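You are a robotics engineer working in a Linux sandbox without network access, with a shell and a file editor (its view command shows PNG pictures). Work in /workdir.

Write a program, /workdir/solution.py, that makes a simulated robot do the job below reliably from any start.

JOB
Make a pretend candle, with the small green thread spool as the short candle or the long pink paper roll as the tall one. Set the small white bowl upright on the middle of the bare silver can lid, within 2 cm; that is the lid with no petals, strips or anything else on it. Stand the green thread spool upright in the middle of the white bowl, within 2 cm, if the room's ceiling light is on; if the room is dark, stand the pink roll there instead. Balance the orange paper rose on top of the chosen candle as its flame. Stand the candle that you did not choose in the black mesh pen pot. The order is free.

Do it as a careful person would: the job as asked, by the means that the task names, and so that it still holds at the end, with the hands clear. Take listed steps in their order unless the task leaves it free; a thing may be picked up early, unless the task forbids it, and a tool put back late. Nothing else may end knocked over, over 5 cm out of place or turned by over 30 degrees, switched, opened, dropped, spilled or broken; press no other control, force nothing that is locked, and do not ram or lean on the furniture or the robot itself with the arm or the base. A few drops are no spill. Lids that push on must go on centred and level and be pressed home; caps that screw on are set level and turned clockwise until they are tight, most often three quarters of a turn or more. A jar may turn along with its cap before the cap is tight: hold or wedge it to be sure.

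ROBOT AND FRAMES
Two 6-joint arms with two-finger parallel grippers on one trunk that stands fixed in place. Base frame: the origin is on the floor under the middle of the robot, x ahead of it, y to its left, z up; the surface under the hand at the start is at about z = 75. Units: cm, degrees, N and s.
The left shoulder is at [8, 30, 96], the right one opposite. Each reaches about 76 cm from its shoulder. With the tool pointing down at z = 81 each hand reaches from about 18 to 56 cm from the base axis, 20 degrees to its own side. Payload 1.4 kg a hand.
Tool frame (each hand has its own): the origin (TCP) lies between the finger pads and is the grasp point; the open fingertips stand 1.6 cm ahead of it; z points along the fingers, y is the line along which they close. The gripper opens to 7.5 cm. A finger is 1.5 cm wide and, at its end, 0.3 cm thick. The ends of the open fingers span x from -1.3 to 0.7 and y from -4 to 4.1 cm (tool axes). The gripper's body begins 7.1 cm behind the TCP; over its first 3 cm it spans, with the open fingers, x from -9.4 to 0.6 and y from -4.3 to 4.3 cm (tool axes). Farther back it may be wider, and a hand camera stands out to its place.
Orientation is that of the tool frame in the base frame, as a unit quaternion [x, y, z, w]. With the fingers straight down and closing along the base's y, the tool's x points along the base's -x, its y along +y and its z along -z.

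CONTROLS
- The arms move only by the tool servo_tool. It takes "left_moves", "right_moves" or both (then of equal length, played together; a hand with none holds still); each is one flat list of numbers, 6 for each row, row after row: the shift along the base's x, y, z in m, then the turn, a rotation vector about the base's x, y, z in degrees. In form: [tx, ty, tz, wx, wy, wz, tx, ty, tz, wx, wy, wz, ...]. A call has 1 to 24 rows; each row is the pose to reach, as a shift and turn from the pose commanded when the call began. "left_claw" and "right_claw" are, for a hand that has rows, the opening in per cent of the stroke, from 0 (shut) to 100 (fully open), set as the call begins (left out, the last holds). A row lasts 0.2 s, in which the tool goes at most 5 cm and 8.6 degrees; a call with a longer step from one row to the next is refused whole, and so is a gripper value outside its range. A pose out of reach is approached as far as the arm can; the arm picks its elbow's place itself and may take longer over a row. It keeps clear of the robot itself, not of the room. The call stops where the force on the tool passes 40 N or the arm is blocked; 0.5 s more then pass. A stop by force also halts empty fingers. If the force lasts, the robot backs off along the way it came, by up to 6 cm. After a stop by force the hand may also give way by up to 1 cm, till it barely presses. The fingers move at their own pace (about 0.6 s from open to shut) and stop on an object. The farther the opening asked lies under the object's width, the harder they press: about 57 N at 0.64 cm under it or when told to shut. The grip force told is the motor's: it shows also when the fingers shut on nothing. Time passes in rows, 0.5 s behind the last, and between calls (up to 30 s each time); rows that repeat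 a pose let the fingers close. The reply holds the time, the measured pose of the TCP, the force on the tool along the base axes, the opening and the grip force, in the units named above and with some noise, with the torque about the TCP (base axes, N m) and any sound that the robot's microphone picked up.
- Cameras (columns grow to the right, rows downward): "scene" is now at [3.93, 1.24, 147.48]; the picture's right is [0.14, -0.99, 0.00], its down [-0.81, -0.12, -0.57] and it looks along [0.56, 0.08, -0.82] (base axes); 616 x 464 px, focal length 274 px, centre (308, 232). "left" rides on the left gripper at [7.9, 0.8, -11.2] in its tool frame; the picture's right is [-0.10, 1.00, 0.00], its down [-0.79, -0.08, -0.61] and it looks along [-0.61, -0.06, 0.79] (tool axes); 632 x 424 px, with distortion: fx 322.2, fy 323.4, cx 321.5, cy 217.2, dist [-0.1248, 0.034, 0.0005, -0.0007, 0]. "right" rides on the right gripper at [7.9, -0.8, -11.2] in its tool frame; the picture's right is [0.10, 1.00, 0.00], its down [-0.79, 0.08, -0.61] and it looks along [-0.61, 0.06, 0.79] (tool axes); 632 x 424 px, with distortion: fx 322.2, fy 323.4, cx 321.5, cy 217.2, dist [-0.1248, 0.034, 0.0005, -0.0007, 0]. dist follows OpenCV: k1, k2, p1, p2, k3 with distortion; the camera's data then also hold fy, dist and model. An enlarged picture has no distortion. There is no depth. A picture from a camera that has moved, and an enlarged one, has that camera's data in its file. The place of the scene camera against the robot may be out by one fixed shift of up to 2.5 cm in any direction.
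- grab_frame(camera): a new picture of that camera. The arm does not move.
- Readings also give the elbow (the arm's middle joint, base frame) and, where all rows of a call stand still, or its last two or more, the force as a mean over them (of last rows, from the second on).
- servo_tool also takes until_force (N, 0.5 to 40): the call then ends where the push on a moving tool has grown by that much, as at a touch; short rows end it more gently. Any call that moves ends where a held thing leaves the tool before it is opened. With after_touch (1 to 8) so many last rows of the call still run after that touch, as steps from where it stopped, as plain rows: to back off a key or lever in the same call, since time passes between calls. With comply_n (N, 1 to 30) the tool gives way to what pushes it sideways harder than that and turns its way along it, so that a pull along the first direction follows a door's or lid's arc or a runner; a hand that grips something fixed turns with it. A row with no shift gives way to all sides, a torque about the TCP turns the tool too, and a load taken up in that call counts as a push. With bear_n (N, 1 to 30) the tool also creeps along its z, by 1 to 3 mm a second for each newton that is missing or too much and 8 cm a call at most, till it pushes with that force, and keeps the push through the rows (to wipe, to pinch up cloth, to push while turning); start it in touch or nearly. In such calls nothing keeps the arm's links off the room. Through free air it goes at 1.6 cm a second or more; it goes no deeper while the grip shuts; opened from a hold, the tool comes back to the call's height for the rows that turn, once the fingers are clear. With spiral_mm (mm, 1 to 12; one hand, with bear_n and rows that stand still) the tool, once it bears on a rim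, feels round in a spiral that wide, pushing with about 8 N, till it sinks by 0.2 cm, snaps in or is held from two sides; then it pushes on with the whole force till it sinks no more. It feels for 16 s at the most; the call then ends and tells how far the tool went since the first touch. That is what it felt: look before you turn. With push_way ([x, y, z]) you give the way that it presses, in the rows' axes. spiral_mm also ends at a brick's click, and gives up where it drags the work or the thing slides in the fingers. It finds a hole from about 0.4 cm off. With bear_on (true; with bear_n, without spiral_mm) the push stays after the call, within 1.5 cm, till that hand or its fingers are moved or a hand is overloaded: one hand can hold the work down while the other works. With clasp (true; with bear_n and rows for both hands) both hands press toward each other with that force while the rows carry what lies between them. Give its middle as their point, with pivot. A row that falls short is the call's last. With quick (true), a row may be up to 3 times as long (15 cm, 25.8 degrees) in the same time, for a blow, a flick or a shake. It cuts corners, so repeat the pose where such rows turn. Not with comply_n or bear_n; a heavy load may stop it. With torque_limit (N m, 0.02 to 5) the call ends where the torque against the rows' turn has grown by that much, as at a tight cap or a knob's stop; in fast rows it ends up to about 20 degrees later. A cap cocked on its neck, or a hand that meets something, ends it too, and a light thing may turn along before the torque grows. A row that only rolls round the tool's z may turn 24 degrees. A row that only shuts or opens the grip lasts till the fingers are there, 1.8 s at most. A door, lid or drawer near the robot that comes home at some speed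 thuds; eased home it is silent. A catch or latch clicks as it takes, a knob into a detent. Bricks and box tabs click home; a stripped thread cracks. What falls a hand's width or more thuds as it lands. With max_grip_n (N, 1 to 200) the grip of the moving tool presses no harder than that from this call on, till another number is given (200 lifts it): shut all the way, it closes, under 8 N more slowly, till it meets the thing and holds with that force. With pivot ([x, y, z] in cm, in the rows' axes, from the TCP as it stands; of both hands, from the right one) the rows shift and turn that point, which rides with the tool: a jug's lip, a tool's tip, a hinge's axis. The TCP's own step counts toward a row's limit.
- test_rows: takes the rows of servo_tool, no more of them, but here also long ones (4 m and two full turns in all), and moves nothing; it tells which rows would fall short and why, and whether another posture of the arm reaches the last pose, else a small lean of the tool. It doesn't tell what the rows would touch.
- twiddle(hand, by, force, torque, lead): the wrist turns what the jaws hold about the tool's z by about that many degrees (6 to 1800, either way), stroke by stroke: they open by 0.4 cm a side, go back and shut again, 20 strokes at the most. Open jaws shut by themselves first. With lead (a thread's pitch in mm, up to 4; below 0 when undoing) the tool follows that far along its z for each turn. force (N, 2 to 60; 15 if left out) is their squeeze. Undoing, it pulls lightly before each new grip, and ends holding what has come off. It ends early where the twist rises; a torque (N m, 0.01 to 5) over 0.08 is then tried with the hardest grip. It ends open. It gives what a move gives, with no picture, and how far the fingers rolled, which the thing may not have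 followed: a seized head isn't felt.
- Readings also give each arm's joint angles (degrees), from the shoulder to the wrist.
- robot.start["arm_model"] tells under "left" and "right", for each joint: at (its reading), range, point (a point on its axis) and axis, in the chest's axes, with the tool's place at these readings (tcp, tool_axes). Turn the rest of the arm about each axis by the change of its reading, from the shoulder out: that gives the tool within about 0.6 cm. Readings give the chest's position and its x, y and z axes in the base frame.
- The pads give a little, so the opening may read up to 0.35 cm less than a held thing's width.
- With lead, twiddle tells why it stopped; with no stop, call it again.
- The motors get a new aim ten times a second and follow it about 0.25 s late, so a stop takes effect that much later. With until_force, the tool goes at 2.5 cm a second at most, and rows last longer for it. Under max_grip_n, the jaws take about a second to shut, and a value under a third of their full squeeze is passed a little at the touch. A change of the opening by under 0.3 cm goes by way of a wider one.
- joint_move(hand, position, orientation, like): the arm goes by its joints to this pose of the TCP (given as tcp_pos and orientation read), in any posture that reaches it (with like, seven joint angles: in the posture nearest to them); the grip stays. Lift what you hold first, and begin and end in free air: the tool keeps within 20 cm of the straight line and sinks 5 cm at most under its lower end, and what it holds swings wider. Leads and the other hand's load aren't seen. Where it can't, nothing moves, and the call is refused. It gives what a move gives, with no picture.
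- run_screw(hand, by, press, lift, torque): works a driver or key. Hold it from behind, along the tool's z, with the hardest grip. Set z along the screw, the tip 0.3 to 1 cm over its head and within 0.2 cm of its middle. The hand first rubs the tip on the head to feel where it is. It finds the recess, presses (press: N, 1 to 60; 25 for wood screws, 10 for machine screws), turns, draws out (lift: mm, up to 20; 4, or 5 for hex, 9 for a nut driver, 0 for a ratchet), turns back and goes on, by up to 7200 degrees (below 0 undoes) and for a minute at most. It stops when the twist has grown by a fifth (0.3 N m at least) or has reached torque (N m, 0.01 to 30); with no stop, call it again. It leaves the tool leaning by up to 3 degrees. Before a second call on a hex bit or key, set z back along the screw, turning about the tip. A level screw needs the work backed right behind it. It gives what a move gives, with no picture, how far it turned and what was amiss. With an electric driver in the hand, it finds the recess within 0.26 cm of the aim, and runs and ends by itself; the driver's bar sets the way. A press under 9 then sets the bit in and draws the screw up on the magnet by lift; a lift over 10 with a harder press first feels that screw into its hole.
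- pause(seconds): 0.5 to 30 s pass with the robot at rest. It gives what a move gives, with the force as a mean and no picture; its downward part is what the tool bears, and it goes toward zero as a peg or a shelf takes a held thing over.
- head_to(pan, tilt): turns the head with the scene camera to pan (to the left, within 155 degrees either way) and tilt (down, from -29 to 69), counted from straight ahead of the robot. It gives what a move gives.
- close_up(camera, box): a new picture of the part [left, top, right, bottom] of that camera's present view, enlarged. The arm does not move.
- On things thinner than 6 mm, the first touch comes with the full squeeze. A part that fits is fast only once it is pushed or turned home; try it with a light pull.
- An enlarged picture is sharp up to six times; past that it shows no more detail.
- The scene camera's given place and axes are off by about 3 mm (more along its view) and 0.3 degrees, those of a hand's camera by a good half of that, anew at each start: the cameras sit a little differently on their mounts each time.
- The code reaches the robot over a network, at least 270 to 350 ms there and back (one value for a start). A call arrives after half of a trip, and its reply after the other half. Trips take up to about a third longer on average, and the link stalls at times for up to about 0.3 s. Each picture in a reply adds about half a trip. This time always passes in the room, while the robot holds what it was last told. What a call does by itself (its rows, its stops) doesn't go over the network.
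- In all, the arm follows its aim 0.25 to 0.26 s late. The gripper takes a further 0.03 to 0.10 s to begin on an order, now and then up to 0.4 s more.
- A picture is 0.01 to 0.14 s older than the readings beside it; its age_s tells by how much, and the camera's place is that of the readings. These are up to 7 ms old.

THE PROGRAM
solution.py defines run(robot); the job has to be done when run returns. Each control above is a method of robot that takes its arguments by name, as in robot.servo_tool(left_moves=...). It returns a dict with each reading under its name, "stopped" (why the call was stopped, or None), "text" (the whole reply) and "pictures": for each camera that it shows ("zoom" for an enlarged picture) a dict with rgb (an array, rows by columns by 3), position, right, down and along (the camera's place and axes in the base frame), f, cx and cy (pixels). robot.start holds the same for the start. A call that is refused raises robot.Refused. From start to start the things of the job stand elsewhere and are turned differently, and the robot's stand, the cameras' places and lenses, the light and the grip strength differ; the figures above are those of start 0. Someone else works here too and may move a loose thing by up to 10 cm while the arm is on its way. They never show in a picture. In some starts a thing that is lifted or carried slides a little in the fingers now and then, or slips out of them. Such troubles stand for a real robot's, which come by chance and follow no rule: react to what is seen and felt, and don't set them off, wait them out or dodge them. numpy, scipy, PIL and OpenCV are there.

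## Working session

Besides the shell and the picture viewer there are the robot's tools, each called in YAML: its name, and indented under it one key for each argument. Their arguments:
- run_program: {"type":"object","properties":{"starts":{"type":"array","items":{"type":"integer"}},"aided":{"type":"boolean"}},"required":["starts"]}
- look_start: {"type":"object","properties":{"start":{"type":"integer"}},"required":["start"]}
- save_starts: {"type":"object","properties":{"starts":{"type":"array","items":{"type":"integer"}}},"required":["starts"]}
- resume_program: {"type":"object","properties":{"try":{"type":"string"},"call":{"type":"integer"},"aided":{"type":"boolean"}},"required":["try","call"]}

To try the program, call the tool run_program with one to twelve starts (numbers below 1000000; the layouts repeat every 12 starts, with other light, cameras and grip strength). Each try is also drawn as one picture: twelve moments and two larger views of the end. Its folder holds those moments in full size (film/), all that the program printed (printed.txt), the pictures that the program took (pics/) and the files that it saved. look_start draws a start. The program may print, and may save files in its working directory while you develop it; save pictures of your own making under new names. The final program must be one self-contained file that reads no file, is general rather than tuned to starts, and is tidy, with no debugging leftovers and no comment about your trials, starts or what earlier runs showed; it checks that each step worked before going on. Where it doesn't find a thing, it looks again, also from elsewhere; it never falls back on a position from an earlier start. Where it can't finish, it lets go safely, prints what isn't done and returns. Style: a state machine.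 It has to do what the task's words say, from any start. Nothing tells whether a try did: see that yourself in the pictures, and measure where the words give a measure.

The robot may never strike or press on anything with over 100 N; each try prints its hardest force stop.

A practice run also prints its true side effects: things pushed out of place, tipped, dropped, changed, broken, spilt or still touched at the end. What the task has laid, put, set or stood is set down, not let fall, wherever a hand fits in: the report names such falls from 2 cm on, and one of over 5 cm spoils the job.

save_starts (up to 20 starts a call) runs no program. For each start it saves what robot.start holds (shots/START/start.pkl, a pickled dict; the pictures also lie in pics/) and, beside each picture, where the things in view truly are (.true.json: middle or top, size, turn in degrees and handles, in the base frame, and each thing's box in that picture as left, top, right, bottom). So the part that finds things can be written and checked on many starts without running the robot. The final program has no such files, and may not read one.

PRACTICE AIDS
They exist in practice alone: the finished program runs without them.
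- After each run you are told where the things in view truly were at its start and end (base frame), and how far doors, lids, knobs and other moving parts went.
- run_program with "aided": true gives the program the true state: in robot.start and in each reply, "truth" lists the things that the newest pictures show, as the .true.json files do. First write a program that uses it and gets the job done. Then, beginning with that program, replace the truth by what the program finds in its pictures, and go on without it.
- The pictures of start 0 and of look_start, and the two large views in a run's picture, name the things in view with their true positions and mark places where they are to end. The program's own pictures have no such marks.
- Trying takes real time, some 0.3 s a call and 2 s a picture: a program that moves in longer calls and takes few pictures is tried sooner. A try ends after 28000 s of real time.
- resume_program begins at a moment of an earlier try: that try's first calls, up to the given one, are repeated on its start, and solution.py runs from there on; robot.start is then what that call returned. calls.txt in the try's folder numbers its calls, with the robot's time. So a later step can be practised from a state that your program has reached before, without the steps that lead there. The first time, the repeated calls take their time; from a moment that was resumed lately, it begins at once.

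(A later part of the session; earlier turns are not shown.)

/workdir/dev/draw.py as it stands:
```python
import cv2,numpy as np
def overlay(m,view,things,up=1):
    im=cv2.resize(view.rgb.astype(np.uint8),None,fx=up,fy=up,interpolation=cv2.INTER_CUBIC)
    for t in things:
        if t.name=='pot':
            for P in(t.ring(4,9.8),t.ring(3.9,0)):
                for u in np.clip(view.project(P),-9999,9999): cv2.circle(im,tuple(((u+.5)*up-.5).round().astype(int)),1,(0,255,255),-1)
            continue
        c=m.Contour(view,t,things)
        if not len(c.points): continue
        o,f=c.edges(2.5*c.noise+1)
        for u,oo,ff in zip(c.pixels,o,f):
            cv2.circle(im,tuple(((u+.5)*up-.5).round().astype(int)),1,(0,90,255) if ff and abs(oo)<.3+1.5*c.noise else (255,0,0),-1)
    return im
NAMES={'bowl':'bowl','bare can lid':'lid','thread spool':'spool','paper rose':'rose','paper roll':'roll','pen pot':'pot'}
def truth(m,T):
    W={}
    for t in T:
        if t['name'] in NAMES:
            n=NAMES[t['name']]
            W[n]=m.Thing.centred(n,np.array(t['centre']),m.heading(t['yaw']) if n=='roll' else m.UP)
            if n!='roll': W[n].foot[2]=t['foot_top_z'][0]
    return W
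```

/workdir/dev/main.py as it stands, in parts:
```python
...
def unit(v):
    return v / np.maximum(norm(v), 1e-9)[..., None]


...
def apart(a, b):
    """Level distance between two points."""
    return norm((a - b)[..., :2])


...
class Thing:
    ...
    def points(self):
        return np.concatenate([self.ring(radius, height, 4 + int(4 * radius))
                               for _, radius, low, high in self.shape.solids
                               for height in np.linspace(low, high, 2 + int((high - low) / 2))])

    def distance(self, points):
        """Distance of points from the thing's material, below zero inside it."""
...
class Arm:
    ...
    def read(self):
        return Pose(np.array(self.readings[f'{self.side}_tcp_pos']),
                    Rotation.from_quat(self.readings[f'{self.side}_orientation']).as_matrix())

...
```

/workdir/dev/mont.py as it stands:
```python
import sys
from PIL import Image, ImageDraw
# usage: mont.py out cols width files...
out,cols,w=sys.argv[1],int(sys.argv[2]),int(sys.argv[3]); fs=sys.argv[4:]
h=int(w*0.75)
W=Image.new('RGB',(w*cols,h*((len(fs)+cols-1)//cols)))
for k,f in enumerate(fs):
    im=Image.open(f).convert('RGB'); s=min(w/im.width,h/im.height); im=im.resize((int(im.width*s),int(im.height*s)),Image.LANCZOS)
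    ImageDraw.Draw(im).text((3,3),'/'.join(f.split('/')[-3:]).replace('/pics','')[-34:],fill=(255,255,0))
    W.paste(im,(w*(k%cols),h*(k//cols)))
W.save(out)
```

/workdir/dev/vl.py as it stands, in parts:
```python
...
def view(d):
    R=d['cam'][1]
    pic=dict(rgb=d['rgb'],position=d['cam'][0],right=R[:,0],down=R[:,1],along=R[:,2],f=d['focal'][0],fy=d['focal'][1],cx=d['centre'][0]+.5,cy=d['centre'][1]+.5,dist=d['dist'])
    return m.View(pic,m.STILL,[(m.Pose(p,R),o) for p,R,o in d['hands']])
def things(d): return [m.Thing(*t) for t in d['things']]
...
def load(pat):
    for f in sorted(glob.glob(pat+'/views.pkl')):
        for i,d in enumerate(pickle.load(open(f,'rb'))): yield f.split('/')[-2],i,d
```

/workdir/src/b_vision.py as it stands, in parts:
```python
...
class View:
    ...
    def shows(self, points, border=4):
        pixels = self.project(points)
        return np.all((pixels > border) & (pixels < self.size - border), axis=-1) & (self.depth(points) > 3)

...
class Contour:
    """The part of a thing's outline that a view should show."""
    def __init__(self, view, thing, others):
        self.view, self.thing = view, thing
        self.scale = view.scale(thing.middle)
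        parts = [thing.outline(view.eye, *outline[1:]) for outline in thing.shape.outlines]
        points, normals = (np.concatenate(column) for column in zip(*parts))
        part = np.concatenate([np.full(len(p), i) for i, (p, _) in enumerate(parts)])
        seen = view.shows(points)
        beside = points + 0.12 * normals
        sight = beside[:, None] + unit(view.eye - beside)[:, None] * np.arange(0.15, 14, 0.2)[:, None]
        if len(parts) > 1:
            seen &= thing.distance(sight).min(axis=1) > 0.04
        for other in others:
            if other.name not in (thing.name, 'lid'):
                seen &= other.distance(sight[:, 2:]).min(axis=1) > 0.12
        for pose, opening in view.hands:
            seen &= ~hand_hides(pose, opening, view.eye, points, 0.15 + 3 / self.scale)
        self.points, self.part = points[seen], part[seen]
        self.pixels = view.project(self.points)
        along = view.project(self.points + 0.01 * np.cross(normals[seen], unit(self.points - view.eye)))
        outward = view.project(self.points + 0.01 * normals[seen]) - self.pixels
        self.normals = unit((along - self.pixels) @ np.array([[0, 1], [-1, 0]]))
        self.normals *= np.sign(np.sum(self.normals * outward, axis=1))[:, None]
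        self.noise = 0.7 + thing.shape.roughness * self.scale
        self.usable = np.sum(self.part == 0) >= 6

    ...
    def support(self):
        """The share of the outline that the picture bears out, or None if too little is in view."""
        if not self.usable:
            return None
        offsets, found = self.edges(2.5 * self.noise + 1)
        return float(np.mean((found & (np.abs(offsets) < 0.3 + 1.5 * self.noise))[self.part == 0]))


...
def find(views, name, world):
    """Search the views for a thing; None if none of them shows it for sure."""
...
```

```bash
cd /workdir; cat src/e_job.py; cat dev/hook.py; cat dev/build.sh
```

```text
# ---------------------------------------------------------------- the job

DARK = 45               # mean grey value of the head camera's picture in an unlit room, at most
NEAR_ENOUGH = 1.5       # how far from the middle of its holder a thing counts as placed
MOST_TRIES = 6          # grasps for one thing
MOST_TROUBLES = 20
HEAD_TILT = 60
TILES = ((-54, 12), (-12, 54))


class State(Enum):
    SURVEY = auto()
    SEARCH = auto()
    DECIDE = auto()
    APPROACH = auto()
    GRASP = auto()
    CARRY = auto()
    AIM = auto()
    SET_DOWN = auto()
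    RELEASE = auto()
    RECOVER = auto()
    FINISH = auto()


class Job:
    """What is known of the table, and one method for each state, which returns the next."""

    def __init__(self, robot):
        self.robot = robot
        self.arms = [Arm(robot, 'left'), Arm(robot, 'right')]
        picture = robot.start['pictures']['scene']
        dark = picture['rgb'].mean() < DARK
        candle, spare = ('roll', 'spool') if dark else ('spool', 'roll')
        print(f"The room is {'dark' if dark else 'lit'}, so the {candle} is the candle.")
        self.holders = {'bowl': 'lid', candle: 'bowl', 'rose': candle, spare: 'pot'}
        self.world = {}                 # the things that are not in a hand, by name
        self.head_error = None
        self.overview = View(picture, STILL)
        self.clutter = clutter_map(self.overview, [])
        self.plan = self.place = None
        self.tries = Counter()
        self.troubles = self.setbacks = 0

    # What is known

    @property
    def planner(self):
        return Planner(list(self.world.values()), self.overview, self.clutter)

    @property
    def arm(self):
        return self.plan.arm

    @property
    def goal(self):
        if self.plan.holder is None:
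            return self.plan.goal
        return Thing(self.plan.thing.name, self.world[self.plan.holder].seat, UP)

    def everything(self):
        return [*self.world.values(), *(arm.held for arm in self.arms if arm.hold)]

    def missing(self):
        return [name for name in SHAPES if all(thing.name != name for thing in self.everything())]

    def is_placed(self, name):
        thing, holder = self.world.get(name), self.world.get(self.holders[name])
        if thing is None or holder is None or abs(thing.foot[2] - holder.seat[2]) > 1:
            return False
        if holder.name == 'pot':
            return apart(thing.foot, holder.foot) < holder.shape.radius and thing.tilt < 40
        return apart(thing.foot, holder.seat) < NEAR_ENOUGH and thing.tilt < 15

    def open_steps(self):
        return [name for name in self.holders if not self.is_placed(name)]

    # Looking

    def view(self, picture, correction):
        return View(picture, correction, [(arm.pose, arm.opening) for arm in self.arms])

    def head_view(self):
        return self.view(self.robot.grab_frame(camera='scene')['pictures']['scene'], self.head_error or STILL)

    def zoom(self, points, overview):
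        pixels = overview.project(points)
        box = np.clip([pixels.min(axis=0), pixels.max(axis=0)], 0, overview.size).astype(int)
        picture = self.robot.close_up(camera='scene', box=box.ravel().tolist())['pictures']['zoom']
        return self.view(picture, self.head_error or STILL)

    def zoom_on(self, things, room=7):
        points = np.concatenate([thing.points() for thing in things])
        around = np.array(list(product((-room, room), (-room, room), (0,))))
        return self.zoom((points[:, None] + around).reshape(-1, 3), self.overview)

    def tiles(self, overview, spans=TILES):
        return [self.zoom(np.array(list(product((20, 70), span, (TABLE,)))), overview) for span in spans]

    def update(self, views, names):
        """Search the views for the things named; return those that were not found."""
        lost = []
        for name in names:
            thing = find(views, name, self.world)
            if thing is not None:
                self.world[name] = thing
            elif name in self.world and not self.is_covered(name, views):
                lost.append(name)
        return lost

    def is_covered(self, name, views):
        """Whether a thing that was not found may simply be under or inside another."""
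        thing = self.world[name]
        over = [other for other in self.world.values() if other.name != name
                and apart(other.foot, thing.foot) < 3 and self.holders.get(other.name) == name]
        return bool(over) or name != 'pot' and all(
            view.shows(thing.middle) <= (Contour(view, thing, self.everything()).support() is None) for view in views
        ) and self.holders.get(name) == 'pot'

    def look(self, arm):
        """Tie the hand to the surveyed things with its camera, check its load, and return the view."""
        picture = self.robot.grab_frame(camera=arm.side)['pictures'][arm.side]

        def view():
            return self.view(picture, arm.pose @ arm.read.inverse())

        if arm.hold:
            spread = IN_HAND[arm.hold.name]
            held, support = refit(view(), arm.held, self.everything(), spread, 1.0, arm.pose.R)
            if support is not None and support > 0.5:
                arm.hold = held.moved(arm.pose.inverse())
        known = [other.known_error for other in self.arms if other.known_error]
        if arm.known_error:
            expected, spread, reach = arm.known_error, (0.4, 0.4, 0.25, 1.2, 1.2, 1.2), 2.0
        elif known:
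            expected, spread, reach = STILL.shifted(known[0].p), (0.8, 0.8, 0.4, 2, 2, 2), 3.5
        else:
            expected, spread, reach = STILL, (2, 2, 0.6, 2, 2, 2), 5.0
        landmarks = [thing for thing in self.world.values() if thing.shape.outlines]
        while True:
            arm.error = expected
            for within in (reach, 0.8):
                arm.correct(register(view(), landmarks, self.everything(), arm.pose.p, spread, within).inverse())
            seen = view()
            supports = [Contour(seen, thing, self.everything()).support() for thing in landmarks]
            worst = min((support for support in supports if support is not None), default=1)
            if worst > 0.4:
                break
            del landmarks[supports.index(worst)]
        places = [thing.middle for thing, support in zip(landmarks, supports) if support]
        if any(apart(a, b) > 8 for a, b in product(places, places)):
            arm.known_error = arm.error
        return seen

    def confirm(self, view, name):
        """Refit a thing in a close view: True if it is there, False if not, None if it is hidden."""
        thing, support = refit(view, self.world[name], self.everything())
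        if support is None:
            return None
        if support > 0.5:
            self.world[name] = thing
        return support > 0.5

    def confirm_pot(self, arm):
        """Check the pot and the thing over it with the head camera."""
        view = self.zoom_on([self.world['pot'], arm.held])
        pot = find([view], 'pot', self.world)
        if pot is None:
            return False
        self.world['pot'] = pot
        held, support = refit(view, arm.held, self.everything(), (0.7, 0.7, 0.3, 3, 3, 3), 2.0)
        if support is not None and support > 0.5:
            arm.hold = held.moved(arm.pose.inverse())
        return True

    # Moving

    def check_grip(self):
        low, high = GRIPS[self.arm.hold.name].widths
        if not low < self.arm.opening < high:
            raise Trouble(f'the {self.arm.hold.name} is not in the fingers')

    def travel(self, arm, goal):
        for leg in self.planner.route(arm, goal):
            arm.follow(leg)
            arm.go(leg[-1], 0.9)
            if arm.hold:
                self.check_grip()

    def park(self, arm, place=(27, 44, 101)):
        side = 1 if arm.side == 'left' else -1
        goal = Pose(np.multiply(place, (1, side, 1)) + arm.error.p, pointing(25 * side, 15))
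        if norm(goal.p - arm.pose.p) > 3:
            self.travel(arm, goal)

    def aimed(self):
        """The hand pose that puts the held thing at its goal."""
        self.place = self.arm.hold.moved(self.place).motion_to(self.goal) @ self.place
        return self.place

    # The states

    def survey(self):
        for arm in self.arms:
            self.park(arm)
        self.robot.head_to(pan=0, tilt=HEAD_TILT)
        self.overview = self.head_view()
        views = self.tiles(self.overview)
        if self.head_error is None:
            self.update(views, ('bowl', 'roll'))
            self.head_error = STILL.shifted(-height_error(views, self.everything()) * UP)
            self.world.clear()
            for view in (self.overview, *views):
                view.camera = self.head_error @ view.camera
        elif self.plan and self.plan.thing.name in self.world:
            views.append(self.zoom_on([self.world[self.plan.thing.name]]))
        for name in self.update(views, ('pot', 'bowl', 'lid', 'spool', 'roll', 'rose')):
            del self.world[name]
        self.clutter = clutter_map(self.overview, self.everything())
        return State.SEARCH if self.missing() else State.DECIDE

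    def search(self):
        """Look for missing things with the head turned and the hands elsewhere."""
        print('Looking again for:', ', '.join(self.missing()))
        for arm, side in zip(self.arms, (1, -1)):
            if self.missing():
                self.park(arm, (20, 58, 106))
                self.robot.head_to(pan=25 * side, tilt=HEAD_TILT)
                spans = [(side * y - 20, side * y + 20) for y in (10, 45)]
                self.update(self.tiles(self.head_view(), spans), self.missing())
        self.robot.head_to(pan=0, tilt=HEAD_TILT)
        for arm, side in zip(self.arms, (1, -1)):
            for y in (28, 8):
                if self.missing():
                    self.travel(arm, Pose(np.array([44, side * y, 104]), pointing(-15 * side, 10)))
                    self.update([self.look(arm)], self.missing())
            self.park(arm)
        return State.DECIDE

    def decide(self):
        steps = self.open_steps()
        for name in steps:
            holder = self.holders[name]
            ready = holder not in steps and self.holders.get(holder) not in steps
            if ready and name in self.world and holder in self.world and self.tries[name] < MOST_TRIES:
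                plan = self.planner.step(self.arms, self.world[name], self.world[holder])
                if plan:
                    self.plan, self.setbacks = plan, 0
                    self.tries[name] += 1
                    return State.APPROACH
        return State.FINISH

    def approach(self):
        arm, plan = self.arm, self.plan
        name = plan.thing.name
        print(f"Moving the {name} to {'the ' + plan.holder if plan.holder else 'a free spot'} with the {arm.side} hand.")
        arm.set_fingers(GRIPS[name].opening)
        self.travel(arm, plan.pick.shifted(HOVER * plan.pick.way_back()))
        for distance in (3.0, 1.5):
            if not self.confirm(self.look(arm), name):
                raise Trouble(f'the {name} is not where it was')
            plan.pick = plan.thing.motion_to(self.world[name]) @ plan.pick
            plan.thing = self.world[name]
            arm.go(plan.pick.shifted(distance * plan.pick.way_back()), 0.3)
        return State.GRASP

    def grasp(self):
        arm, plan = self.arm, self.plan
        name = plan.thing.name
        arm.go(plan.pick, 0.25)
        arm.set_fingers(0, GRIPS[name].force)
        arm.hold = self.world.pop(name).moved(arm.pose.inverse())
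        self.check_grip()
        arm.go(arm.pose.shifted(headroom(plan.thing, self.world.values()) * UP), 0.7)
        self.check_grip()
        self.look(arm)
        return State.CARRY

    def carry(self):
        arm = self.arm
        if self.plan.goal is self.plan.thing:
            self.place = self.plan.pick
        else:
            _, self.place, held = self.planner.placing(arm, arm.pose, arm.held, self.goal)
            if self.place is None:
                raise Trouble(f'there is no way to set the {held.name} down')
            arm.hold = held.moved(arm.pose.inverse())
        self.travel(arm, self.aimed().shifted(headroom(self.goal, self.world.values()) * UP))
        return State.AIM

    def aim(self):
        arm, holder = self.arm, self.plan.holder
        height = headroom(self.goal, self.world.values()) - 1.5 if holder == 'pot' else 2.0
        for _ in range(2):
            planned = self.goal
            if holder == 'pot':
                there = self.confirm_pot(arm)
            else:
                view = self.look(arm)
                there = holder is None or self.confirm(view, holder) is not False
            if not there or apart(planned.foot, self.goal.foot) > 2.5:
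                raise Trouble(f'the {holder} is not where it was')
            over = self.aimed()
            arm.go(Pose(np.append(over.p[:2], arm.pose.p[2]), over.R), 0.7)
            arm.go(over.shifted(height * UP), 0.4)
            self.check_grip()
        return State.SET_DOWN

    def set_down(self):
        if self.plan.holder != 'pot':
            self.arm.lower(self.place, 0.5, 0.05)
        elif not self.arm.lower(self.place, 1.2, 2.0):
            raise Trouble('the floor of the pot was not felt')
        self.check_grip()
        return State.RELEASE

    def release(self):
        arm = self.arm
        held = arm.held
        arm.set_fingers(min(arm.opening + 2.4, GRIPS[held.name].opening))
        self.world[held.name] = Thing(held.name, np.append(held.foot[:2], self.goal.foot[2]), self.goal.axis)
        arm.hold = None
        arm.go(arm.pose.shifted(HOVER * arm.pose.way_back()), 1.0, 1.0)
        return State.SURVEY

    def recover(self):
        """Get the hand into free air, then try again with what is in it or start afresh."""
        if self.plan is None:
            return State.SURVEY
        arm, plan = self.arm, self.plan
        low, high = GRIPS[plan.thing.name].widths
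        if arm.hold and not low < arm.opening < high:
            arm.set_fingers(GRIPS[plan.thing.name].opening)
            arm.hold = None
        if not arm.hold:
            if arm.pose.p[2] < TABLE + 22:
                arm.go(arm.pose.shifted(4 * arm.pose.way_back()), 1.0)
            return State.SURVEY
        self.setbacks += 1
        if self.setbacks > 5:
            return State.RELEASE
        rise = self.goal.foot[2] + headroom(self.goal, self.world.values()) - arm.held.foot[2]
        if rise > 0 and apart(arm.held.foot, self.goal.foot) < 4:
            arm.go(arm.pose.shifted(rise * UP), 0.7)
        lost = self.update([self.look(arm), *self.tiles(self.overview)], list(self.world))
        if plan.holder in lost or self.setbacks > 3:
            plan.holder, plan.goal = None, plan.thing
        return State.CARRY

    def finish(self):
        steps = self.open_steps()
        for name in steps:
            print(f'Not done: the {name} is not on or in the {self.holders[name]}.')
        if not steps:
            print('The candle is made and the spare one stands in the pen pot.')


def run(robot):
    job = Job(robot)
    handlers = {State.SURVEY: job.survey, State.SEARCH: job.search, State.DECIDE: job.decide,
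                State.APPROACH: job.approach, State.GRASP: job.grasp, State.CARRY: job.carry,
                State.AIM: job.aim, State.SET_DOWN: job.set_down, State.RELEASE: job.release,
                State.RECOVER: job.recover}
    state = State.SURVEY
    while state is not State.FINISH:
        try:
            state = handlers[state]()
        except (Trouble, robot.Refused) as trouble:
            print(f'Trouble while in {state.name}: {trouble}')
            job.troubles += 1
            state = State.RECOVER if job.troubles < MOST_TROUBLES else State.FINISH
    job.finish()


# ================= dev hook
import sys, pickle, traceback, time as _time
sys.path.insert(0, '/workdir/dev')
import draw as _draw
_m = sys.modules.get(__name__) or type(sys)('m')
_m = type(sys)('m'); _m.__dict__.update(globals())
np.set_printoptions(suppress=True, linewidth=200, precision=2)
_log = open('dev.txt', 'w', buffering=1); _servo = []; _views = []; _job = []; _truth = {}
def _say(*a): print(*a, file=_log)
class _Spy:
    def __init__(s, r): s._r = r; s.start = r.start; s.Refused = r.Refused; s.n = 0; s.clock = 0
    def __getattr__(s, k):
        f = getattr(s._r, k)
        def g(**kw):
            s.n += 1
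            r = f(**kw)
            s.clock = r.get('clock', s.clock)
            for t in r.get('truth') or []:
                if t['name'] in _draw.NAMES: _truth[_draw.NAMES[t['name']]] = t
            if k == 'servo_tool':
                h = 'left' if 'left_moves' in kw else 'right'; rows = np.reshape(kw[h + '_moves'], (-1, 6))
                _servo.append((h, rows, {k: v for k, v in r.items() if k not in ('pictures', 'truth', 'text')}))
                _say(f'    #{s.n} {h[0]} {len(rows)}', rows[-1, :3] * 100, rows[-1, 3:].round(0), '->', np.array(r[h + '_tcp_pos']), 'F', np.array(r[h + '_ft_force']).round(0), 'w', r[h + '_gripper_width'], r['stopped'] or '', ('SOUND ' + r['text'].split('sound')[1][:80].replace('\n', ' ')) if 'sound' in r['text'] else '')
            return r
        return g
def _err(t):
    if t.name not in _truth: return ''
    T = _truth[t.name]; return f"{t.name}{t.middle - T['centre']}t{t.tilt:.0f}/{T['tilt']}"
def _wrap(name):
    f = getattr(Job, name)
    def g(self, *a, **k):
        if not _job: _job.append(self)
        if name.upper() in State.__members__: _say(f'{name.upper()} #{self.robot.n} t={self.robot.clock}')
        t0 = _time.process_time()
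        try: r = f(self, *a, **k)
        except Trouble as e:
            _say('  TROUBLE', name, e); raise
        if name == 'look':
            arm = a[0]; ev = self.everything()
            _say('  look', len(_views), 'err', arm.error.p, turn_vector(arm.error.R).round(1), {t.name: round(s, 2) for t in ev if t.name != 'pot' for s in [Contour(r, t, ev).support()] if s is not None}, ('hold', arm.hold.middle, arm.hold.axis, _err(arm.held)) if arm.hold else '')
            _views.append(('look', r, ev, dict(_truth)))
        if name in ('confirm', 'confirm_pot'):
            n = a[1] if name == 'confirm' else 'pot'
            _say('  confirm', r, _err(self.world[n]), _err(a[0].held) if n == 'pot' else '')
            if n == 'pot': _views.append(('pot', self._zoom, self.everything(), dict(_truth)))
        if name == 'zoom_on': self._zoom = r
        if name == 'update':
            _say('  update', len(_views), 'lost', r, 'missing', self.missing(), ' '.join(_err(t) or f'{t.name}{t.foot}t{t.tilt:.0f}' for t in self.world.values()))
            _views.extend(('survey', v, self.everything(), dict(_truth)) for v in a[0])
        if name == 'decide' and r is State.APPROACH: _say('  plan', self.plan.thing.name, self.plan.holder, self.arm.side, round(self.plan.cost, 1), self.plan.pick.p, self.plan.pick.R[:, 2])
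        return r
    setattr(Job, name, g)
for _n in 'survey search decide approach grasp carry aim set_down release recover look confirm confirm_pot update zoom_on'.split(): _wrap(_n)
_lower = Arm.lower
def _low(self, goal, *a):
    r = _lower(self, goal, *a); _say('  touch', r, self.pose.p - goal.p); return r
Arm.lower = _low
_run = run
def run(robot):
    try: _run(_Spy(robot))
    except Exception: traceback.print_exc(file=_log); print(traceback.format_exc()[-700:])
    finally:
        out = []
        for i, (tag, v, ev, tr) in enumerate(_views):
            cv2.imwrite(f'v{i:02d}_{tag}.jpg', _draw.overlay(_m, v, ev)[..., ::-1], [cv2.IMWRITE_JPEG_QUALITY, 92])
            out.append(dict(tag=tag, rgb=v.rgb.astype(np.uint8), cam=(v.camera.p, v.camera.R), focal=v.focal, centre=v.centre, dist=v.distortion, hands=[(p.p, p.R, o) for p, o in v.hands], things=[(t.name, t.foot, t.axis) for t in ev], truth=tr))
        pickle.dump(out, open('views.pkl', 'wb')); pickle.dump(({k: v for k, v in robot.start.items() if k != 'pictures'}, _servo), open('servo.pkl', 'wb'))
cd /workdir; cat src/*.py > dev/main.py
if [ "$1" = dev ]; then cat dev/main.py dev/hook.py $2 > solution.py; fi
if [ "$1" = final ]; then cp dev/main.py solution.py; fi
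```

```bash
cd /workdir; ls runs | tail -12; grep -v '^    #' runs/012_start7/dev.txt | cut -c1-260 | head -90; cat runs/012_start7/printed.txt
```

```text
010_start0
011_start1
011_start2
011_start3
011_start4
012_start10
012_start11
012_start5
012_start6
012_start7
012_start8
012_start9
SURVEY #0 t=0
  update 0 lost [] missing ['lid', 'spool', 'rose', 'pot'] bowl[-0.78 -1.65 -0.05]t0/0 roll[-0.72 -1.22 -0.  ]t90/0
  update 2 lost [] missing [] pot[-0.7 -1.6  0. ]t0/0 bowl[-0.1  -1.55 -0.05]t0/0 lid[-0.25 -1.46 -0.  ]t0/0 spool[-0.15 -1.49  0.05]t0/0 roll[-0.37 -1.54  0.  ]t90/0 rose[-0.17 -1.73  0.  ]t0/0
DECIDE #6 t=10.4
  plan bowl lid left 6.7 [47.11  4.55 78.1 ] [ 0.38 -0.17 -0.91]
APPROACH #6 t=10.4
  look 4 err [-0.2  -0.95 -0.34] [1.5 0.8 0.9] {'bowl': 1.0, 'lid': 0.87, 'roll': 1.0} 
  confirm True bowl[-0.12 -1.55 -0.05]t0/0 
  look 5 err [-0.29 -1.16 -0.36] [1.6 1.  0.8] {'bowl': 1.0, 'lid': 0.89, 'spool': 0.57, 'roll': 1.0} 
  confirm True bowl[-0.14 -1.55 -0.05]t0/0 
GRASP #14 t=33.9
  look 6 err [-0.42 -1.12 -0.32] [1.6 0.4 0.9] {'lid': 0.88, 'roll': 1.0, 'rose': 1.0, 'bowl': 1.0} ('hold', array([0.93, 3.6 , 2.16]), array([-0.36,  0.31, -0.88]), 'bowl[-0.7  -1.42  0.41]t2/5')
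CARRY #21 t=42.8
AIM #22 t=48.1
  look 7 err [ 0.11 -0.7  -0.85] [1.8 0.1 0.6] {'lid': 1.0, 'roll': 1.0, 'bowl': 1.0} ('hold', array([0.87, 3.62, 2.12]), array([-0.36,  0.33, -0.87]), 'bowl[-0.65 -1.33  0.08]t1/2')
  confirm True lid[-0.25 -1.46  0.  ]t0/0 
  look 8 err [ 0.22 -0.69 -0.8 ] [ 1.6 -0.1  0.6] {'lid': 0.93, 'bowl': 1.0} ('hold', array([0.85, 3.64, 2.07]), array([-0.36,  0.33, -0.87]), 'bowl[-0.62 -1.42  0.02]t0/1')
  confirm True lid[-0.25 -1.46  0.  ]t0/0 
SET_DOWN #27 t=52.8
  touch True [ 0.16 -0.11  0.02]
RELEASE #35 t=62.1
SURVEY #37 t=66.0
  update 9 lost [] missing [] pot[-0.7 -1.6  0. ]t0/0 lid[ 1.85 -2.6  -0.  ]t0/0 spool[-0.14 -1.49  0.05]t0/0 roll[-0.39 -1.54  0.  ]t90/0 rose[-0.14 -1.73  0.  ]t0/0 bowl[-0.22 -1.54  0.  ]t0/0
DECIDE #45 t=77.1
  plan bowl lid left 8.9 [36.08 -0.41 78.25] [ 0.13 -0.28 -0.95]
APPROACH #45 t=77.1
  look 12 err [-0.01 -1.05 -0.36] [2.  0.7 0.9] {'spool': 0.93, 'roll': 1.0, 'bowl': 1.0} 
  confirm True bowl[-0.25 -1.52  0.  ]t0/0 
  look 13 err [ 0.01 -1.02 -0.39] [1.9 0.7 0.8] {'spool': 0.88, 'roll': 1.0, 'bowl': 1.0} 
  confirm True bowl[-0.25 -1.51  0.  ]t0/0 
GRASP #53 t=107.5
  look 14 err [-0.1  -1.03 -0.42] [2.1 0.9 0.9] {'lid': 0.22, 'spool': 0.94, 'roll': 1.0, 'bowl': 1.0} ('hold', array([ 0.06, -3.53,  2.52]), array([-0.19, -0.32, -0.93]), 'bowl[-0.31 -1.34  0.05]t4/5')
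CARRY #58 t=113.8
AIM #60 t=119.3
  look 15 err [-0.13 -1.   -0.41] [2.1 0.8 0.5] {'lid': 0.06, 'roll': 0.86, 'bowl': 1.0} ('hold', array([-0.01, -3.51,  2.54]), array([-0.19, -0.33, -0.92]), 'bowl[-0.14 -1.26  0.04]t0/0')
  confirm False lid[ 1.85 -2.6  -0.  ]t0/0 
  TROUBLE aim the lid is not where it was
RECOVER #61 t=119.3
  look 16 err [-0.13 -0.99 -0.41] [2.1 0.8 0.5] {'lid': 0.06, 'roll': 0.86, 'bowl': 1.0} ('hold', array([-0.02, -3.52,  2.53]), array([-0.19, -0.34, -0.92]), 'bowl[-0.14 -1.36  0.06]t1/1')
  update 17 lost ['spool', 'rose'] missing [] pot[-0.7 -1.6  0. ]t0/0 lid[-0.27 -1.48  0.  ]t0/0 spool[-0.14 -1.49  0.05]t0/0 roll[-0.4  -1.54  0.  ]t90/0 rose[-0.14 -1.73  0.  ]t0/0
CARRY #64 t=119.3
AIM #66 t=127.9
  look 20 err [-0.26 -1.08 -0.34] [2.4 0.7 0.7] {'lid': 1.0, 'spool': 0.88, 'roll': 0.82, 'bowl': 1.0} ('hold', array([ 0.09, -3.53,  2.55]), array([-0.2 , -0.34, -0.92]), 'bowl[-0.33 -1.39  0.15]t0/1')
  confirm True lid[-0.26 -1.45  0.  ]t0/0 
  look 21 err [-0.26 -1.06 -0.28] [2.4 0.7 0.7] {'lid': 0.92, 'spool': 0.91, 'roll': 1.0, 'bowl': 1.0} ('hold', array([ 0.04, -3.56,  2.47]), array([-0.19, -0.33, -0.92]), 'bowl[-0.22 -1.24  0.19]t0/1')
  confirm True lid[-0.25 -1.43  0.  ]t0/0 
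SET_DOWN #70 t=131.2
  touch True [ 0.2  -0.14  0.14]
RELEASE #76 t=139.1
SURVEY #79 t=144.2
  update 22 lost [] missing [] pot[-0.7 -1.6  0. ]t0/0 lid[-0.29 -1.5   0.  ]t0/0 spool[-0.14 -1.49  0.05]t0/0 roll[-0.4  -1.54  0.  ]t90/0 rose[-0.16 -1.73  0.  ]t0/0 bowl[-0.24 -1.5   0.  ]t0/0
DECIDE #87 t=153.9
  plan spool bowl left 12.7 [38.76  8.81 78.1 ] [ 0.43 -0.25 -0.87]
APPROACH #87 t=153.9
  look 25 err [-0.06 -1.15 -0.48] [1.3 1.  0.7] {'lid': 0.83, 'spool': 0.94, 'roll': 1.0, 'bowl': 1.0} 
  confirm True spool[-0.15 -1.5   0.05]t0/0 
  look 26 err [-0.02 -1.16 -0.45] [1.2 0.8 0.6] {'lid': 0.83, 'spool': 0.94, 'roll': 0.98, 'bowl': 1.0} 
  confirm True spool[-0.17 -1.49  0.05]t0/0 
GRASP #96 t=177.6
  look 27 err [-0.21 -1.32 -0.47] [1.3 0.2 0.8] {'lid': 0.9, 'roll': 1.0, 'rose': 1.0, 'bowl': 1.0, 'spool': 1.0} ('hold', array([0.48, 0.16, 0.82]), array([-0.49,  0.  , -0.87]), 'spool[-0.31 -1.61 -0.02]t1/0')
CARRY #102 t=185.3
AIM #104 t=190.8
  look 28 err [-0.03 -0.95 -0.65] [1.5 0.3 0.8] {'roll': 1.0, 'rose': 1.0, 'bowl': 1.0, 'spool': 1.0} ('hold', array([0.51, 0.12, 0.79]), array([-0.49,  0.01, -0.87]), 'spool[-0.31 -1.44 -0.03]t0/1')
  confirm True bowl[-0.24 -1.51  0.  ]t0/0 
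  look 29 err [ 0.   -0.9  -0.66] [1.6 0.4 0.9] {'lid': 1.0, 'roll': 1.0, 'bowl': 1.0, 'spool': 1.0} ('hold', array([0.48, 0.18, 0.79]), array([-0.48,  0.01, -0.87]), 'spool[-0.32 -1.41 -0.04]t0/1')
  confirm True bowl[-0.27 -1.5   0.  ]t0/0 
SET_DOWN #107 t=194.0
  touch True [ 0.11 -0.19 -0.03]
RELEASE #114 t=202.4
SURVEY #117 t=207.4
  update 30 lost [] missing [] pot[-0.7 -1.6  0. ]t0/0 lid[ 1.79 -2.66  0.  ]t0/0 roll[-0.4  -1.54  0.  ]t90/0 rose[-0.15 -1.73  0.  ]t0/0 bowl[-0.26 -1.52  0.  ]t0/0 spool[-0.3  -1.48  0.  ]t0/0
DECIDE #124 t=216.6
  plan bowl lid left 24.0 [34.94 -0.42 78.25] [ 0.17 -0.25 -0.95]
APPROACH #124 t=216.6
  look 33 err [ 0.   -1.11 -0.4 ] [1.9 0.5 1. ] {'roll': 1.0, 'rose': 1.0, 'bowl': 1.0, 'spool': 0.84} 
  confirm True bowl[-0.27 -1.53  0.  ]t0/0 
  look 34 err [ 0.04 -1.12 -0.41] [1.9 0.6 0.8] {'roll': 0.98, 'bowl': 1.0, 'spool': 0.93} 
  confirm True bowl[-0.27 -1.55  0.  ]t0/0 
GRASP #131 t=242.6
  look 35 err [ 2.44 -2.49 -0.52] [ 3.9  1.9 -2.2] {'lid': 1.0, 'roll': 0.94, 'spool': 0.0, 'bowl': 1.0} ('hold', array([-0.04, -3.53,  2.54]), array([-0.18, -0.32, -0.93]), 'bowl[ 1.95 -2.93 -0.17]t6/4')
CARRY #136 t=249.5
AIM #139 t=257.4
  look 36 err [ 2.34 -2.53 -0.46] [ 3.5  2.2 -4.7] {'lid': 1.0, 'roll': 0.76, 'rose': 0.0, 'spool': 0.0, 'bowl': 1.0} ('hold', array([-0.02, -3.56,  2.49]), array([-0.18, -0.33, -0.93]), 'bowl[ 1.95 -2.66  0.02]t1/3')
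  confirm True lid[ 1.79 -2.66 -0.  ]t0/0 
  look 37 err [ 2.24 -2.7  -0.53] [ 3.5  2.9 -5.1] {'lid': 0.96, 'roll': 1.0, 'spool': 0.0, 'bowl': 1.0} ('hold', array([ 0.06, -3.55,  2.55]), array([-0.18, -0.34, -0.92]), 'bowl[ 1.9  -2.68  0.02]t1/2')
  confirm True lid[ 1.79 -2.66 -0.  ]t0/0 
SET_DOWN #144 t=262.9
  touch True [ 0.12 -0.07 -0.05]
RELEASE #151 t=272.1
SURVEY #154 t=277.4
The room is lit, so the spool is the candle.
Moving the bowl to the lid with the left hand.
Moving the bowl to the lid with the left hand.
Trouble while in AIM: the lid is not where it was
Moving the spool to the bowl with the left hand.
Moving the bowl to the lid with the left hand.
Moving the bowl to the lid with the left hand.
Moving the bowl to the lid with the left hand.
Moving the bowl to the lid with the left hand.
Moving the roll to the pot with the right hand.
Not done: the bowl is not on or in the lid.
Not done: the rose is not on or in the spool.
```

```bash
cd /workdir; cat dev/vl.py dev/sum.py dev/draw.py; ls dev; ls runs/012_start7 | head -80
```

```text
import sys,pickle,glob; sys.path.insert(0,'/workdir/dev')
import main as m, numpy as np, cv2
np.set_printoptions(suppress=True,linewidth=200,precision=2)
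def view(d):
    R=d['cam'][1]
    pic=dict(rgb=d['rgb'],position=d['cam'][0],right=R[:,0],down=R[:,1],along=R[:,2],f=d['focal'][0],fy=d['focal'][1],cx=d['centre'][0]+.5,cy=d['centre'][1]+.5,dist=d['dist'])
    return m.View(pic,m.STILL,[(m.Pose(p,R),o) for p,R,o in d['hands']])
def things(d): return [m.Thing(*t) for t in d['things']]
def true(d):
    W={}
    for n,t in d['truth'].items():
        c=np.array(t['centre']); flat=n=='roll' and t['tilt']==0
        if flat and abs(c[2]-76.1)<.12: W[n]=m.Thing.centred(n,c,m.heading(t['yaw']))
        elif n!='roll' and t['tilt']==0 and t['foot_top_z'][0] in (75.0,75.1,75.2): W[n]=m.Thing(n,np.r_[c[:2],75+(0.17 if t['foot_top_z'][0]>75 else 0)],m.UP)
    return W
def shift(v,mo):
    v.camera=mo@v.camera; v.hands=[(mo@p,o) for p,o in v.hands]
def load(pat):
    for f in sorted(glob.glob(pat+'/views.pkl')):
        for i,d in enumerate(pickle.load(open(f,'rb'))): yield f.split('/')[-2],i,d
import sys,glob,pickle,numpy as np,re
for d in sorted(glob.glob('/workdir/runs/'+sys.argv[1]+'_start*'),key=lambda d:int(d.split('start')[1])):
    try: T=pickle.load(open(d+'/views.pkl','rb'))[-1]['truth']
    except Exception as e: print(d,e); continue
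    t=open(d+'/dev.txt').read(); s=d.split('/')[-1]
    if T:
        c={n:np.array(T[n]['centre']) for n in T}; f=lambda a,b:'%.1f'%np.linalg.norm((c[a]-c[b])[:2])
        s+=f" bowl {f('bowl','lid')} spool {f('spool','bowl')} rose {f('rose','spool')} z{c['rose'][2]} t{T['rose']['tilt']} roll {f('roll','pot')} t{T['roll']['tilt']}"
    print(s,'touch',[(a[0],b.split()[-1]) for a,b in re.findall(r'touch (\w+) \[(.*?)\s*\]',t)],'troubles',t.count('TROUBLE'))
import cv2,numpy as np
def overlay(m,view,things,up=1):
    im=cv2.resize(view.rgb.astype(np.uint8),None,fx=up,fy=up,interpolation=cv2.INTER_CUBIC)
    for t in things:
        if t.name=='pot':
            for P in(t.ring(4,9.8),t.ring(3.9,0)):
                for u in np.clip(view.project(P),-9999,9999): cv2.circle(im,tuple(((u+.5)*up-.5).round().astype(int)),1,(0,255,255),-1)
            continue
        c=m.Contour(view,t,things)
        if not len(c.points): continue
        o,f=c.edges(2.5*c.noise+1)
        for u,oo,ff in zip(c.pixels,o,f):
            cv2.circle(im,tuple(((u+.5)*up-.5).round().astype(int)),1,(0,90,255) if ff and abs(oo)<.3+1.5*c.noise else (255,0,0),-1)
    return im
NAMES={'bowl':'bowl','bare can lid':'lid','thread spool':'spool','paper rose':'rose','paper roll':'roll','pen pot':'pot'}
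def truth(m,T):
    W={}
    for t in T:
        if t['name'] in NAMES:
            n=NAMES[t['name']]
            W[n]=m.Thing.centred(n,np.array(t['centre']),m.heading(t['yaw']) if n=='roll' else m.UP)
            if n!='roll': W[n].foot[2]=t['foot_top_z'][0]
    return W
__pycache__
build.sh
cal.py
draw.py
hook.py
lib.py
main.py
mont.py
pnp.py
sum.py
t1.py
t2.py
t3.py
t4.py
t5.py
t6.py
t7.py
t8.py
t9.py
vl.py
calls.txt
dev.txt
film
film.png
pics
printed.txt
servo.pkl
solution.py
v00_survey.jpg
v01_survey.jpg
v02_survey.jpg
v03_survey.jpg
v04_look.jpg
v05_look.jpg
v06_look.jpg
v07_look.jpg
v08_look.jpg
v09_survey.jpg
v10_survey.jpg
v11_survey.jpg
v12_look.jpg
v13_look.jpg
v14_look.jpg
v15_look.jpg
v16_look.jpg
v17_survey.jpg
v18_survey.jpg
v19_survey.jpg
v20_look.jpg
v21_look.jpg
v22_survey.jpg
v23_survey.jpg
v24_survey.jpg
v25_look.jpg
v26_look.jpg
v27_look.jpg
v28_look.jpg
v29_look.jpg
v30_survey.jpg
v31_survey.jpg
v32_survey.jpg
v33_look.jpg
v34_look.jpg
v35_look.jpg
v36_look.jpg
v37_look.jpg
v38_survey.jpg
v39_survey.jpg
v40_survey.jpg
v41_look.jpg
v42_look.jpg
v43_look.jpg
v44_look.jpg
v45_look.jpg
v46_survey.jpg
v47_survey.jpg
v48_survey.jpg
v49_look.jpg
v50_look.jpg
v51_look.jpg
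v52_look.jpg
v53_look.jpg
v54_survey.jpg
v55_survey.jpg
v56_survey.jpg
v57_look.jpg
v58_look.jpg
v59_look.jpg
v60_look.jpg
v61_look.jpg
v62_survey.jpg
v63_survey.jpg
v64_survey.jpg
v65_look.jpg
v66_look.jpg
v67_look.jpg
v68_pot.jpg
v69_pot.jpg
v70_survey.jpg
v71_survey.jpg
```

```bash
cd /workdir; python3 dev/mont.py /tmp/m.png 2 700 runs/012_start7/v09_survey.jpg runs/012_start7/v10_survey.jpg runs/012_start7/v11_survey.jpg runs/012_start7/v32_survey.jpg
```

```text
(no output)
```

View /tmp/m.png

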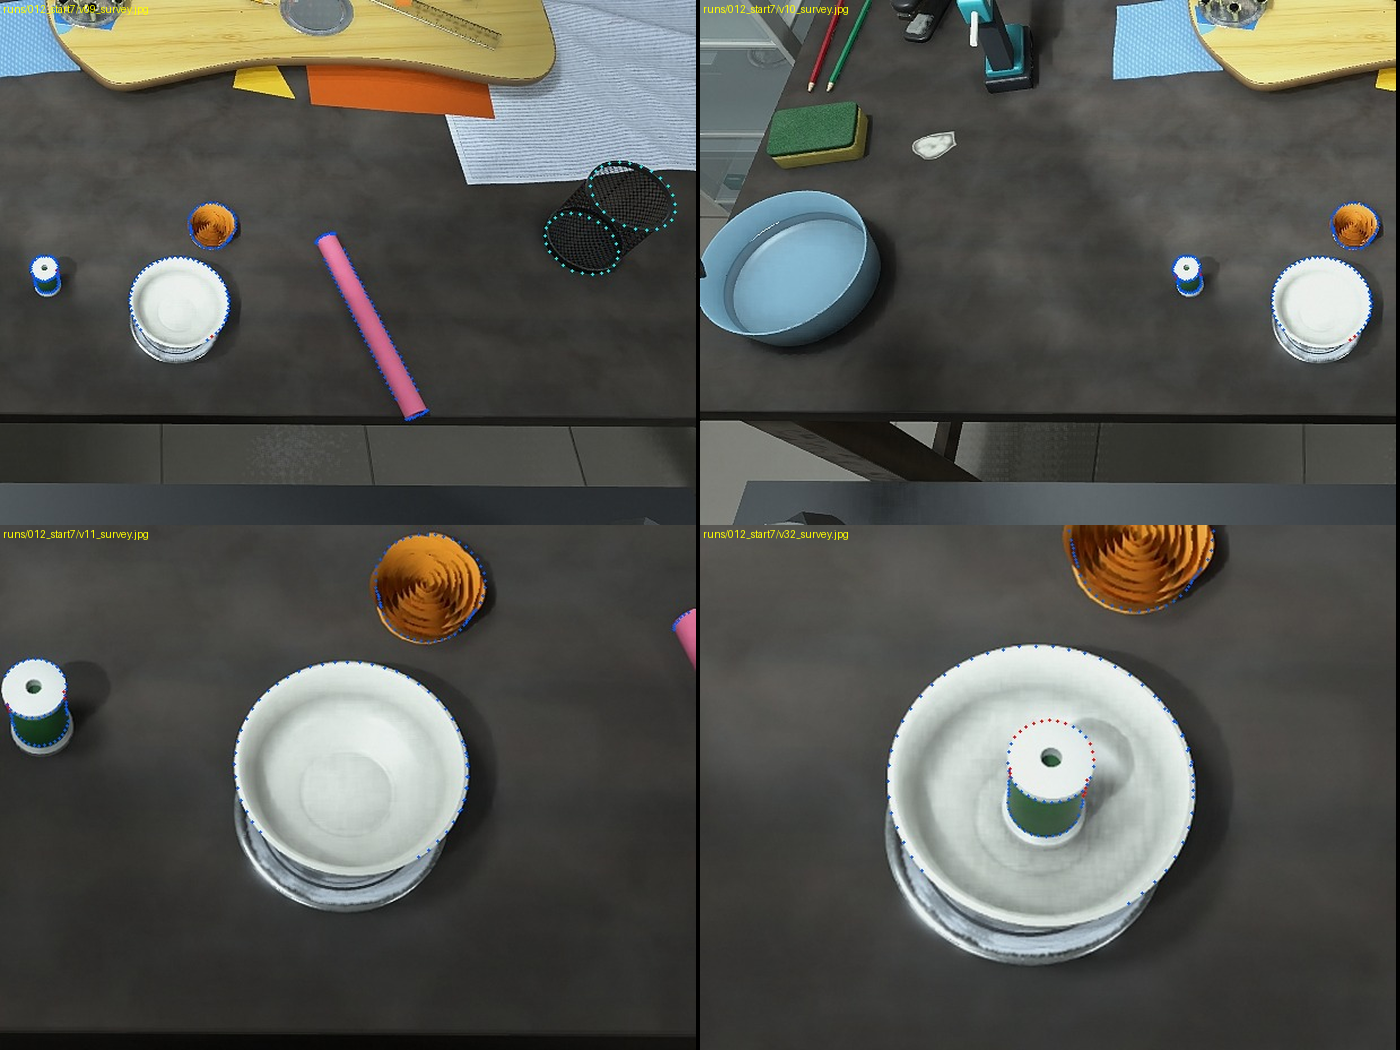

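```bash
cd /workdir; python3 - <<'E'
import re
p='src/b_vision.py'; s=open(p).read()
old=s[s.index("        beside = points + 0.12 * normals\n"):s.index("        for pose, opening in view.hands:\n")]
new='''        sides = points[:, None] + normals[:, None] * np.array([[0.12], [-0.3]])
        sight = sides[:, :, None] + unit(view.eye - sides)[:, :, None] * np.arange(0.15, 14, 0.2)[:, None]
        if len(parts) > 1:
            seen &= thing.distance(sight[:, 0]).min(axis=1) > 0.04
        for other in others:
            if other.name not in (thing.name, 'lid'):
                seen &= other.distance(sight[:, :, 2:]).min(axis=(1, 2)) > 0.12
'''
s=s.replace(old,new); open(p,'w').write(s)
E
sh dev/build.sh dev
cat > /tmp/t.py <<'E'
import sys; sys.path.insert(0,'/workdir/dev')
from vl import *
import time
for run in ('012_start7','012_start9','012_start5','012_start6','012_start8','012_start10'):
  prev=None
  for r,i,d in load('/workdir/runs/'+run):
    if d['tag']!='survey' or i<2: continue
    T={t.name:t for t in things(d)}; v=view(d)
    if i==2: lid=T['lid']
    if 'bowl' in T and m.apart(T['bowl'].foot,lid.foot)<4 and v.shows(lid.foot):
        T['lid']=lid
        t0=time.time(); f=m.find([v],'lid',T)
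        c=m.Contour(v,lid,list(T.values()))
        print(r,i,len(c.points),c.support(), None if f is None else (f.foot-lid.foot), round(time.time()-t0,2))
E
python3 /tmp/t.py | awk 'NR%2==0' | head -70
```

```text
012_start7 10 22 0.8181818181818182 [ 0.02 -0.   -0.  ] 0.36
012_start7 17 27 0.25925925925925924 None 0.23
012_start7 19 36 1.0 [-0.02 -0.03  0.  ] 0.45
012_start7 23 19 0.7894736842105263 [ 0.06  0.03 -0.  ] 0.24
012_start7 30 20 0.85 [ 0.02 -0.01 -0.  ] 0.37
012_start7 32 20 0.95 [-0.06 -0.05  0.  ] 0.24
012_start7 39 17 0.7058823529411765 [ 0.13  0.13 -0.  ] 0.4
012_start7 46 17 0.7647058823529411 [-0.03 -0.02  0.  ] 0.29
012_start7 48 17 1.0 [-0.03 -0.05  0.  ] 0.15
012_start7 55 17 0.6470588235294118 [0.13 0.16 0.  ] 0.23
012_start7 62 18 0.7222222222222222 [0.04 0.05 0.  ] 0.24
012_start7 64 18 1.0 [-0.01 -0.    0.  ] 0.23
012_start7 71 18 0.6666666666666666 [0.07 0.08 0.  ] 0.37
012_start9 10 21 1.0 [ 0.01 -0.   -0.  ] 0.28
012_start9 17 21 1.0 [ 0.04  0.04 -0.  ] 0.33
012_start9 19 21 0.8095238095238095 [-0.05  0.    0.  ] 0.27
012_start9 26 33 1.0 [-0.03 -0.04  0.  ] 0.26
012_start9 30 20 1.0 [ 0.04  0.02 -0.  ] 0.27
012_start9 32 20 0.75 [ 0.07  0.04 -0.  ] 0.18
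012_start9 39 21 0.14285714285714285 [ 0.58 -0.14 -0.  ] 0.27
012_start9 46 21 0.09523809523809523 [ 0.58 -0.12 -0.  ] 0.24
012_start9 48 21 0.0 [ 0.53 -0.17 -0.  ] 0.15
012_start9 55 21 0.14285714285714285 [ 0.59 -0.14 -0.  ] 0.24
012_start5 10 25 0.92 [ 0.13  0.1  -0.  ] 0.28
012_start5 17 25 0.84 [0.14 0.08 0.  ] 0.26
012_start5 19 25 0.76 [ 0.23  0.19 -0.  ] 0.22
012_start5 26 25 0.96 [ 0.12  0.1  -0.  ] 0.29
012_start5 33 25 0.92 [ 0.13  0.09 -0.  ] 0.29
012_start6 9 19 1.0 None 0.27
012_start6 11 24 0.625 [ 0.16  0.18 -0.  ] 0.26
012_start6 18 24 1.0 [0.09 0.07 0.  ] 0.42
012_start6 25 19 1.0 None 0.39
012_start6 27 24 0.6666666666666666 [ 0.15  0.16 -0.  ] 0.23
012_start6 34 24 1.0 [0.09 0.06 0.  ] 0.3
012_start8 10 22 1.0 [ 0.03 -0.01  0.  ] 0.28
012_start8 17 22 1.0 [ 0.06  0.01 -0.  ] 0.24
012_start8 19 22 0.6818181818181818 [ 0.04  0.06 -0.  ] 0.2
012_start8 26 22 1.0 [ 0.04 -0.02  0.  ] 0.24
012_start8 33 21 1.0 [ 0.06  0.01 -0.  ] 0.36
012_start10 9 14 1.0 [-0.01 -0.02  0.  ] 0.24
012_start10 11 14 0.9285714285714286 [0.02 0.04 0.  ] 0.21
012_start10 18 14 1.0 [-0.   -0.04  0.  ] 0.36
012_start10 25 14 1.0 [-0.01 -0.04  0.  ] 0.24
012_start10 27 14 1.0 [0.05 0.11 0.  ] 0.27
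012_start10 34 14 1.0 [-0.01 -0.03  0.  ] 0.22
```

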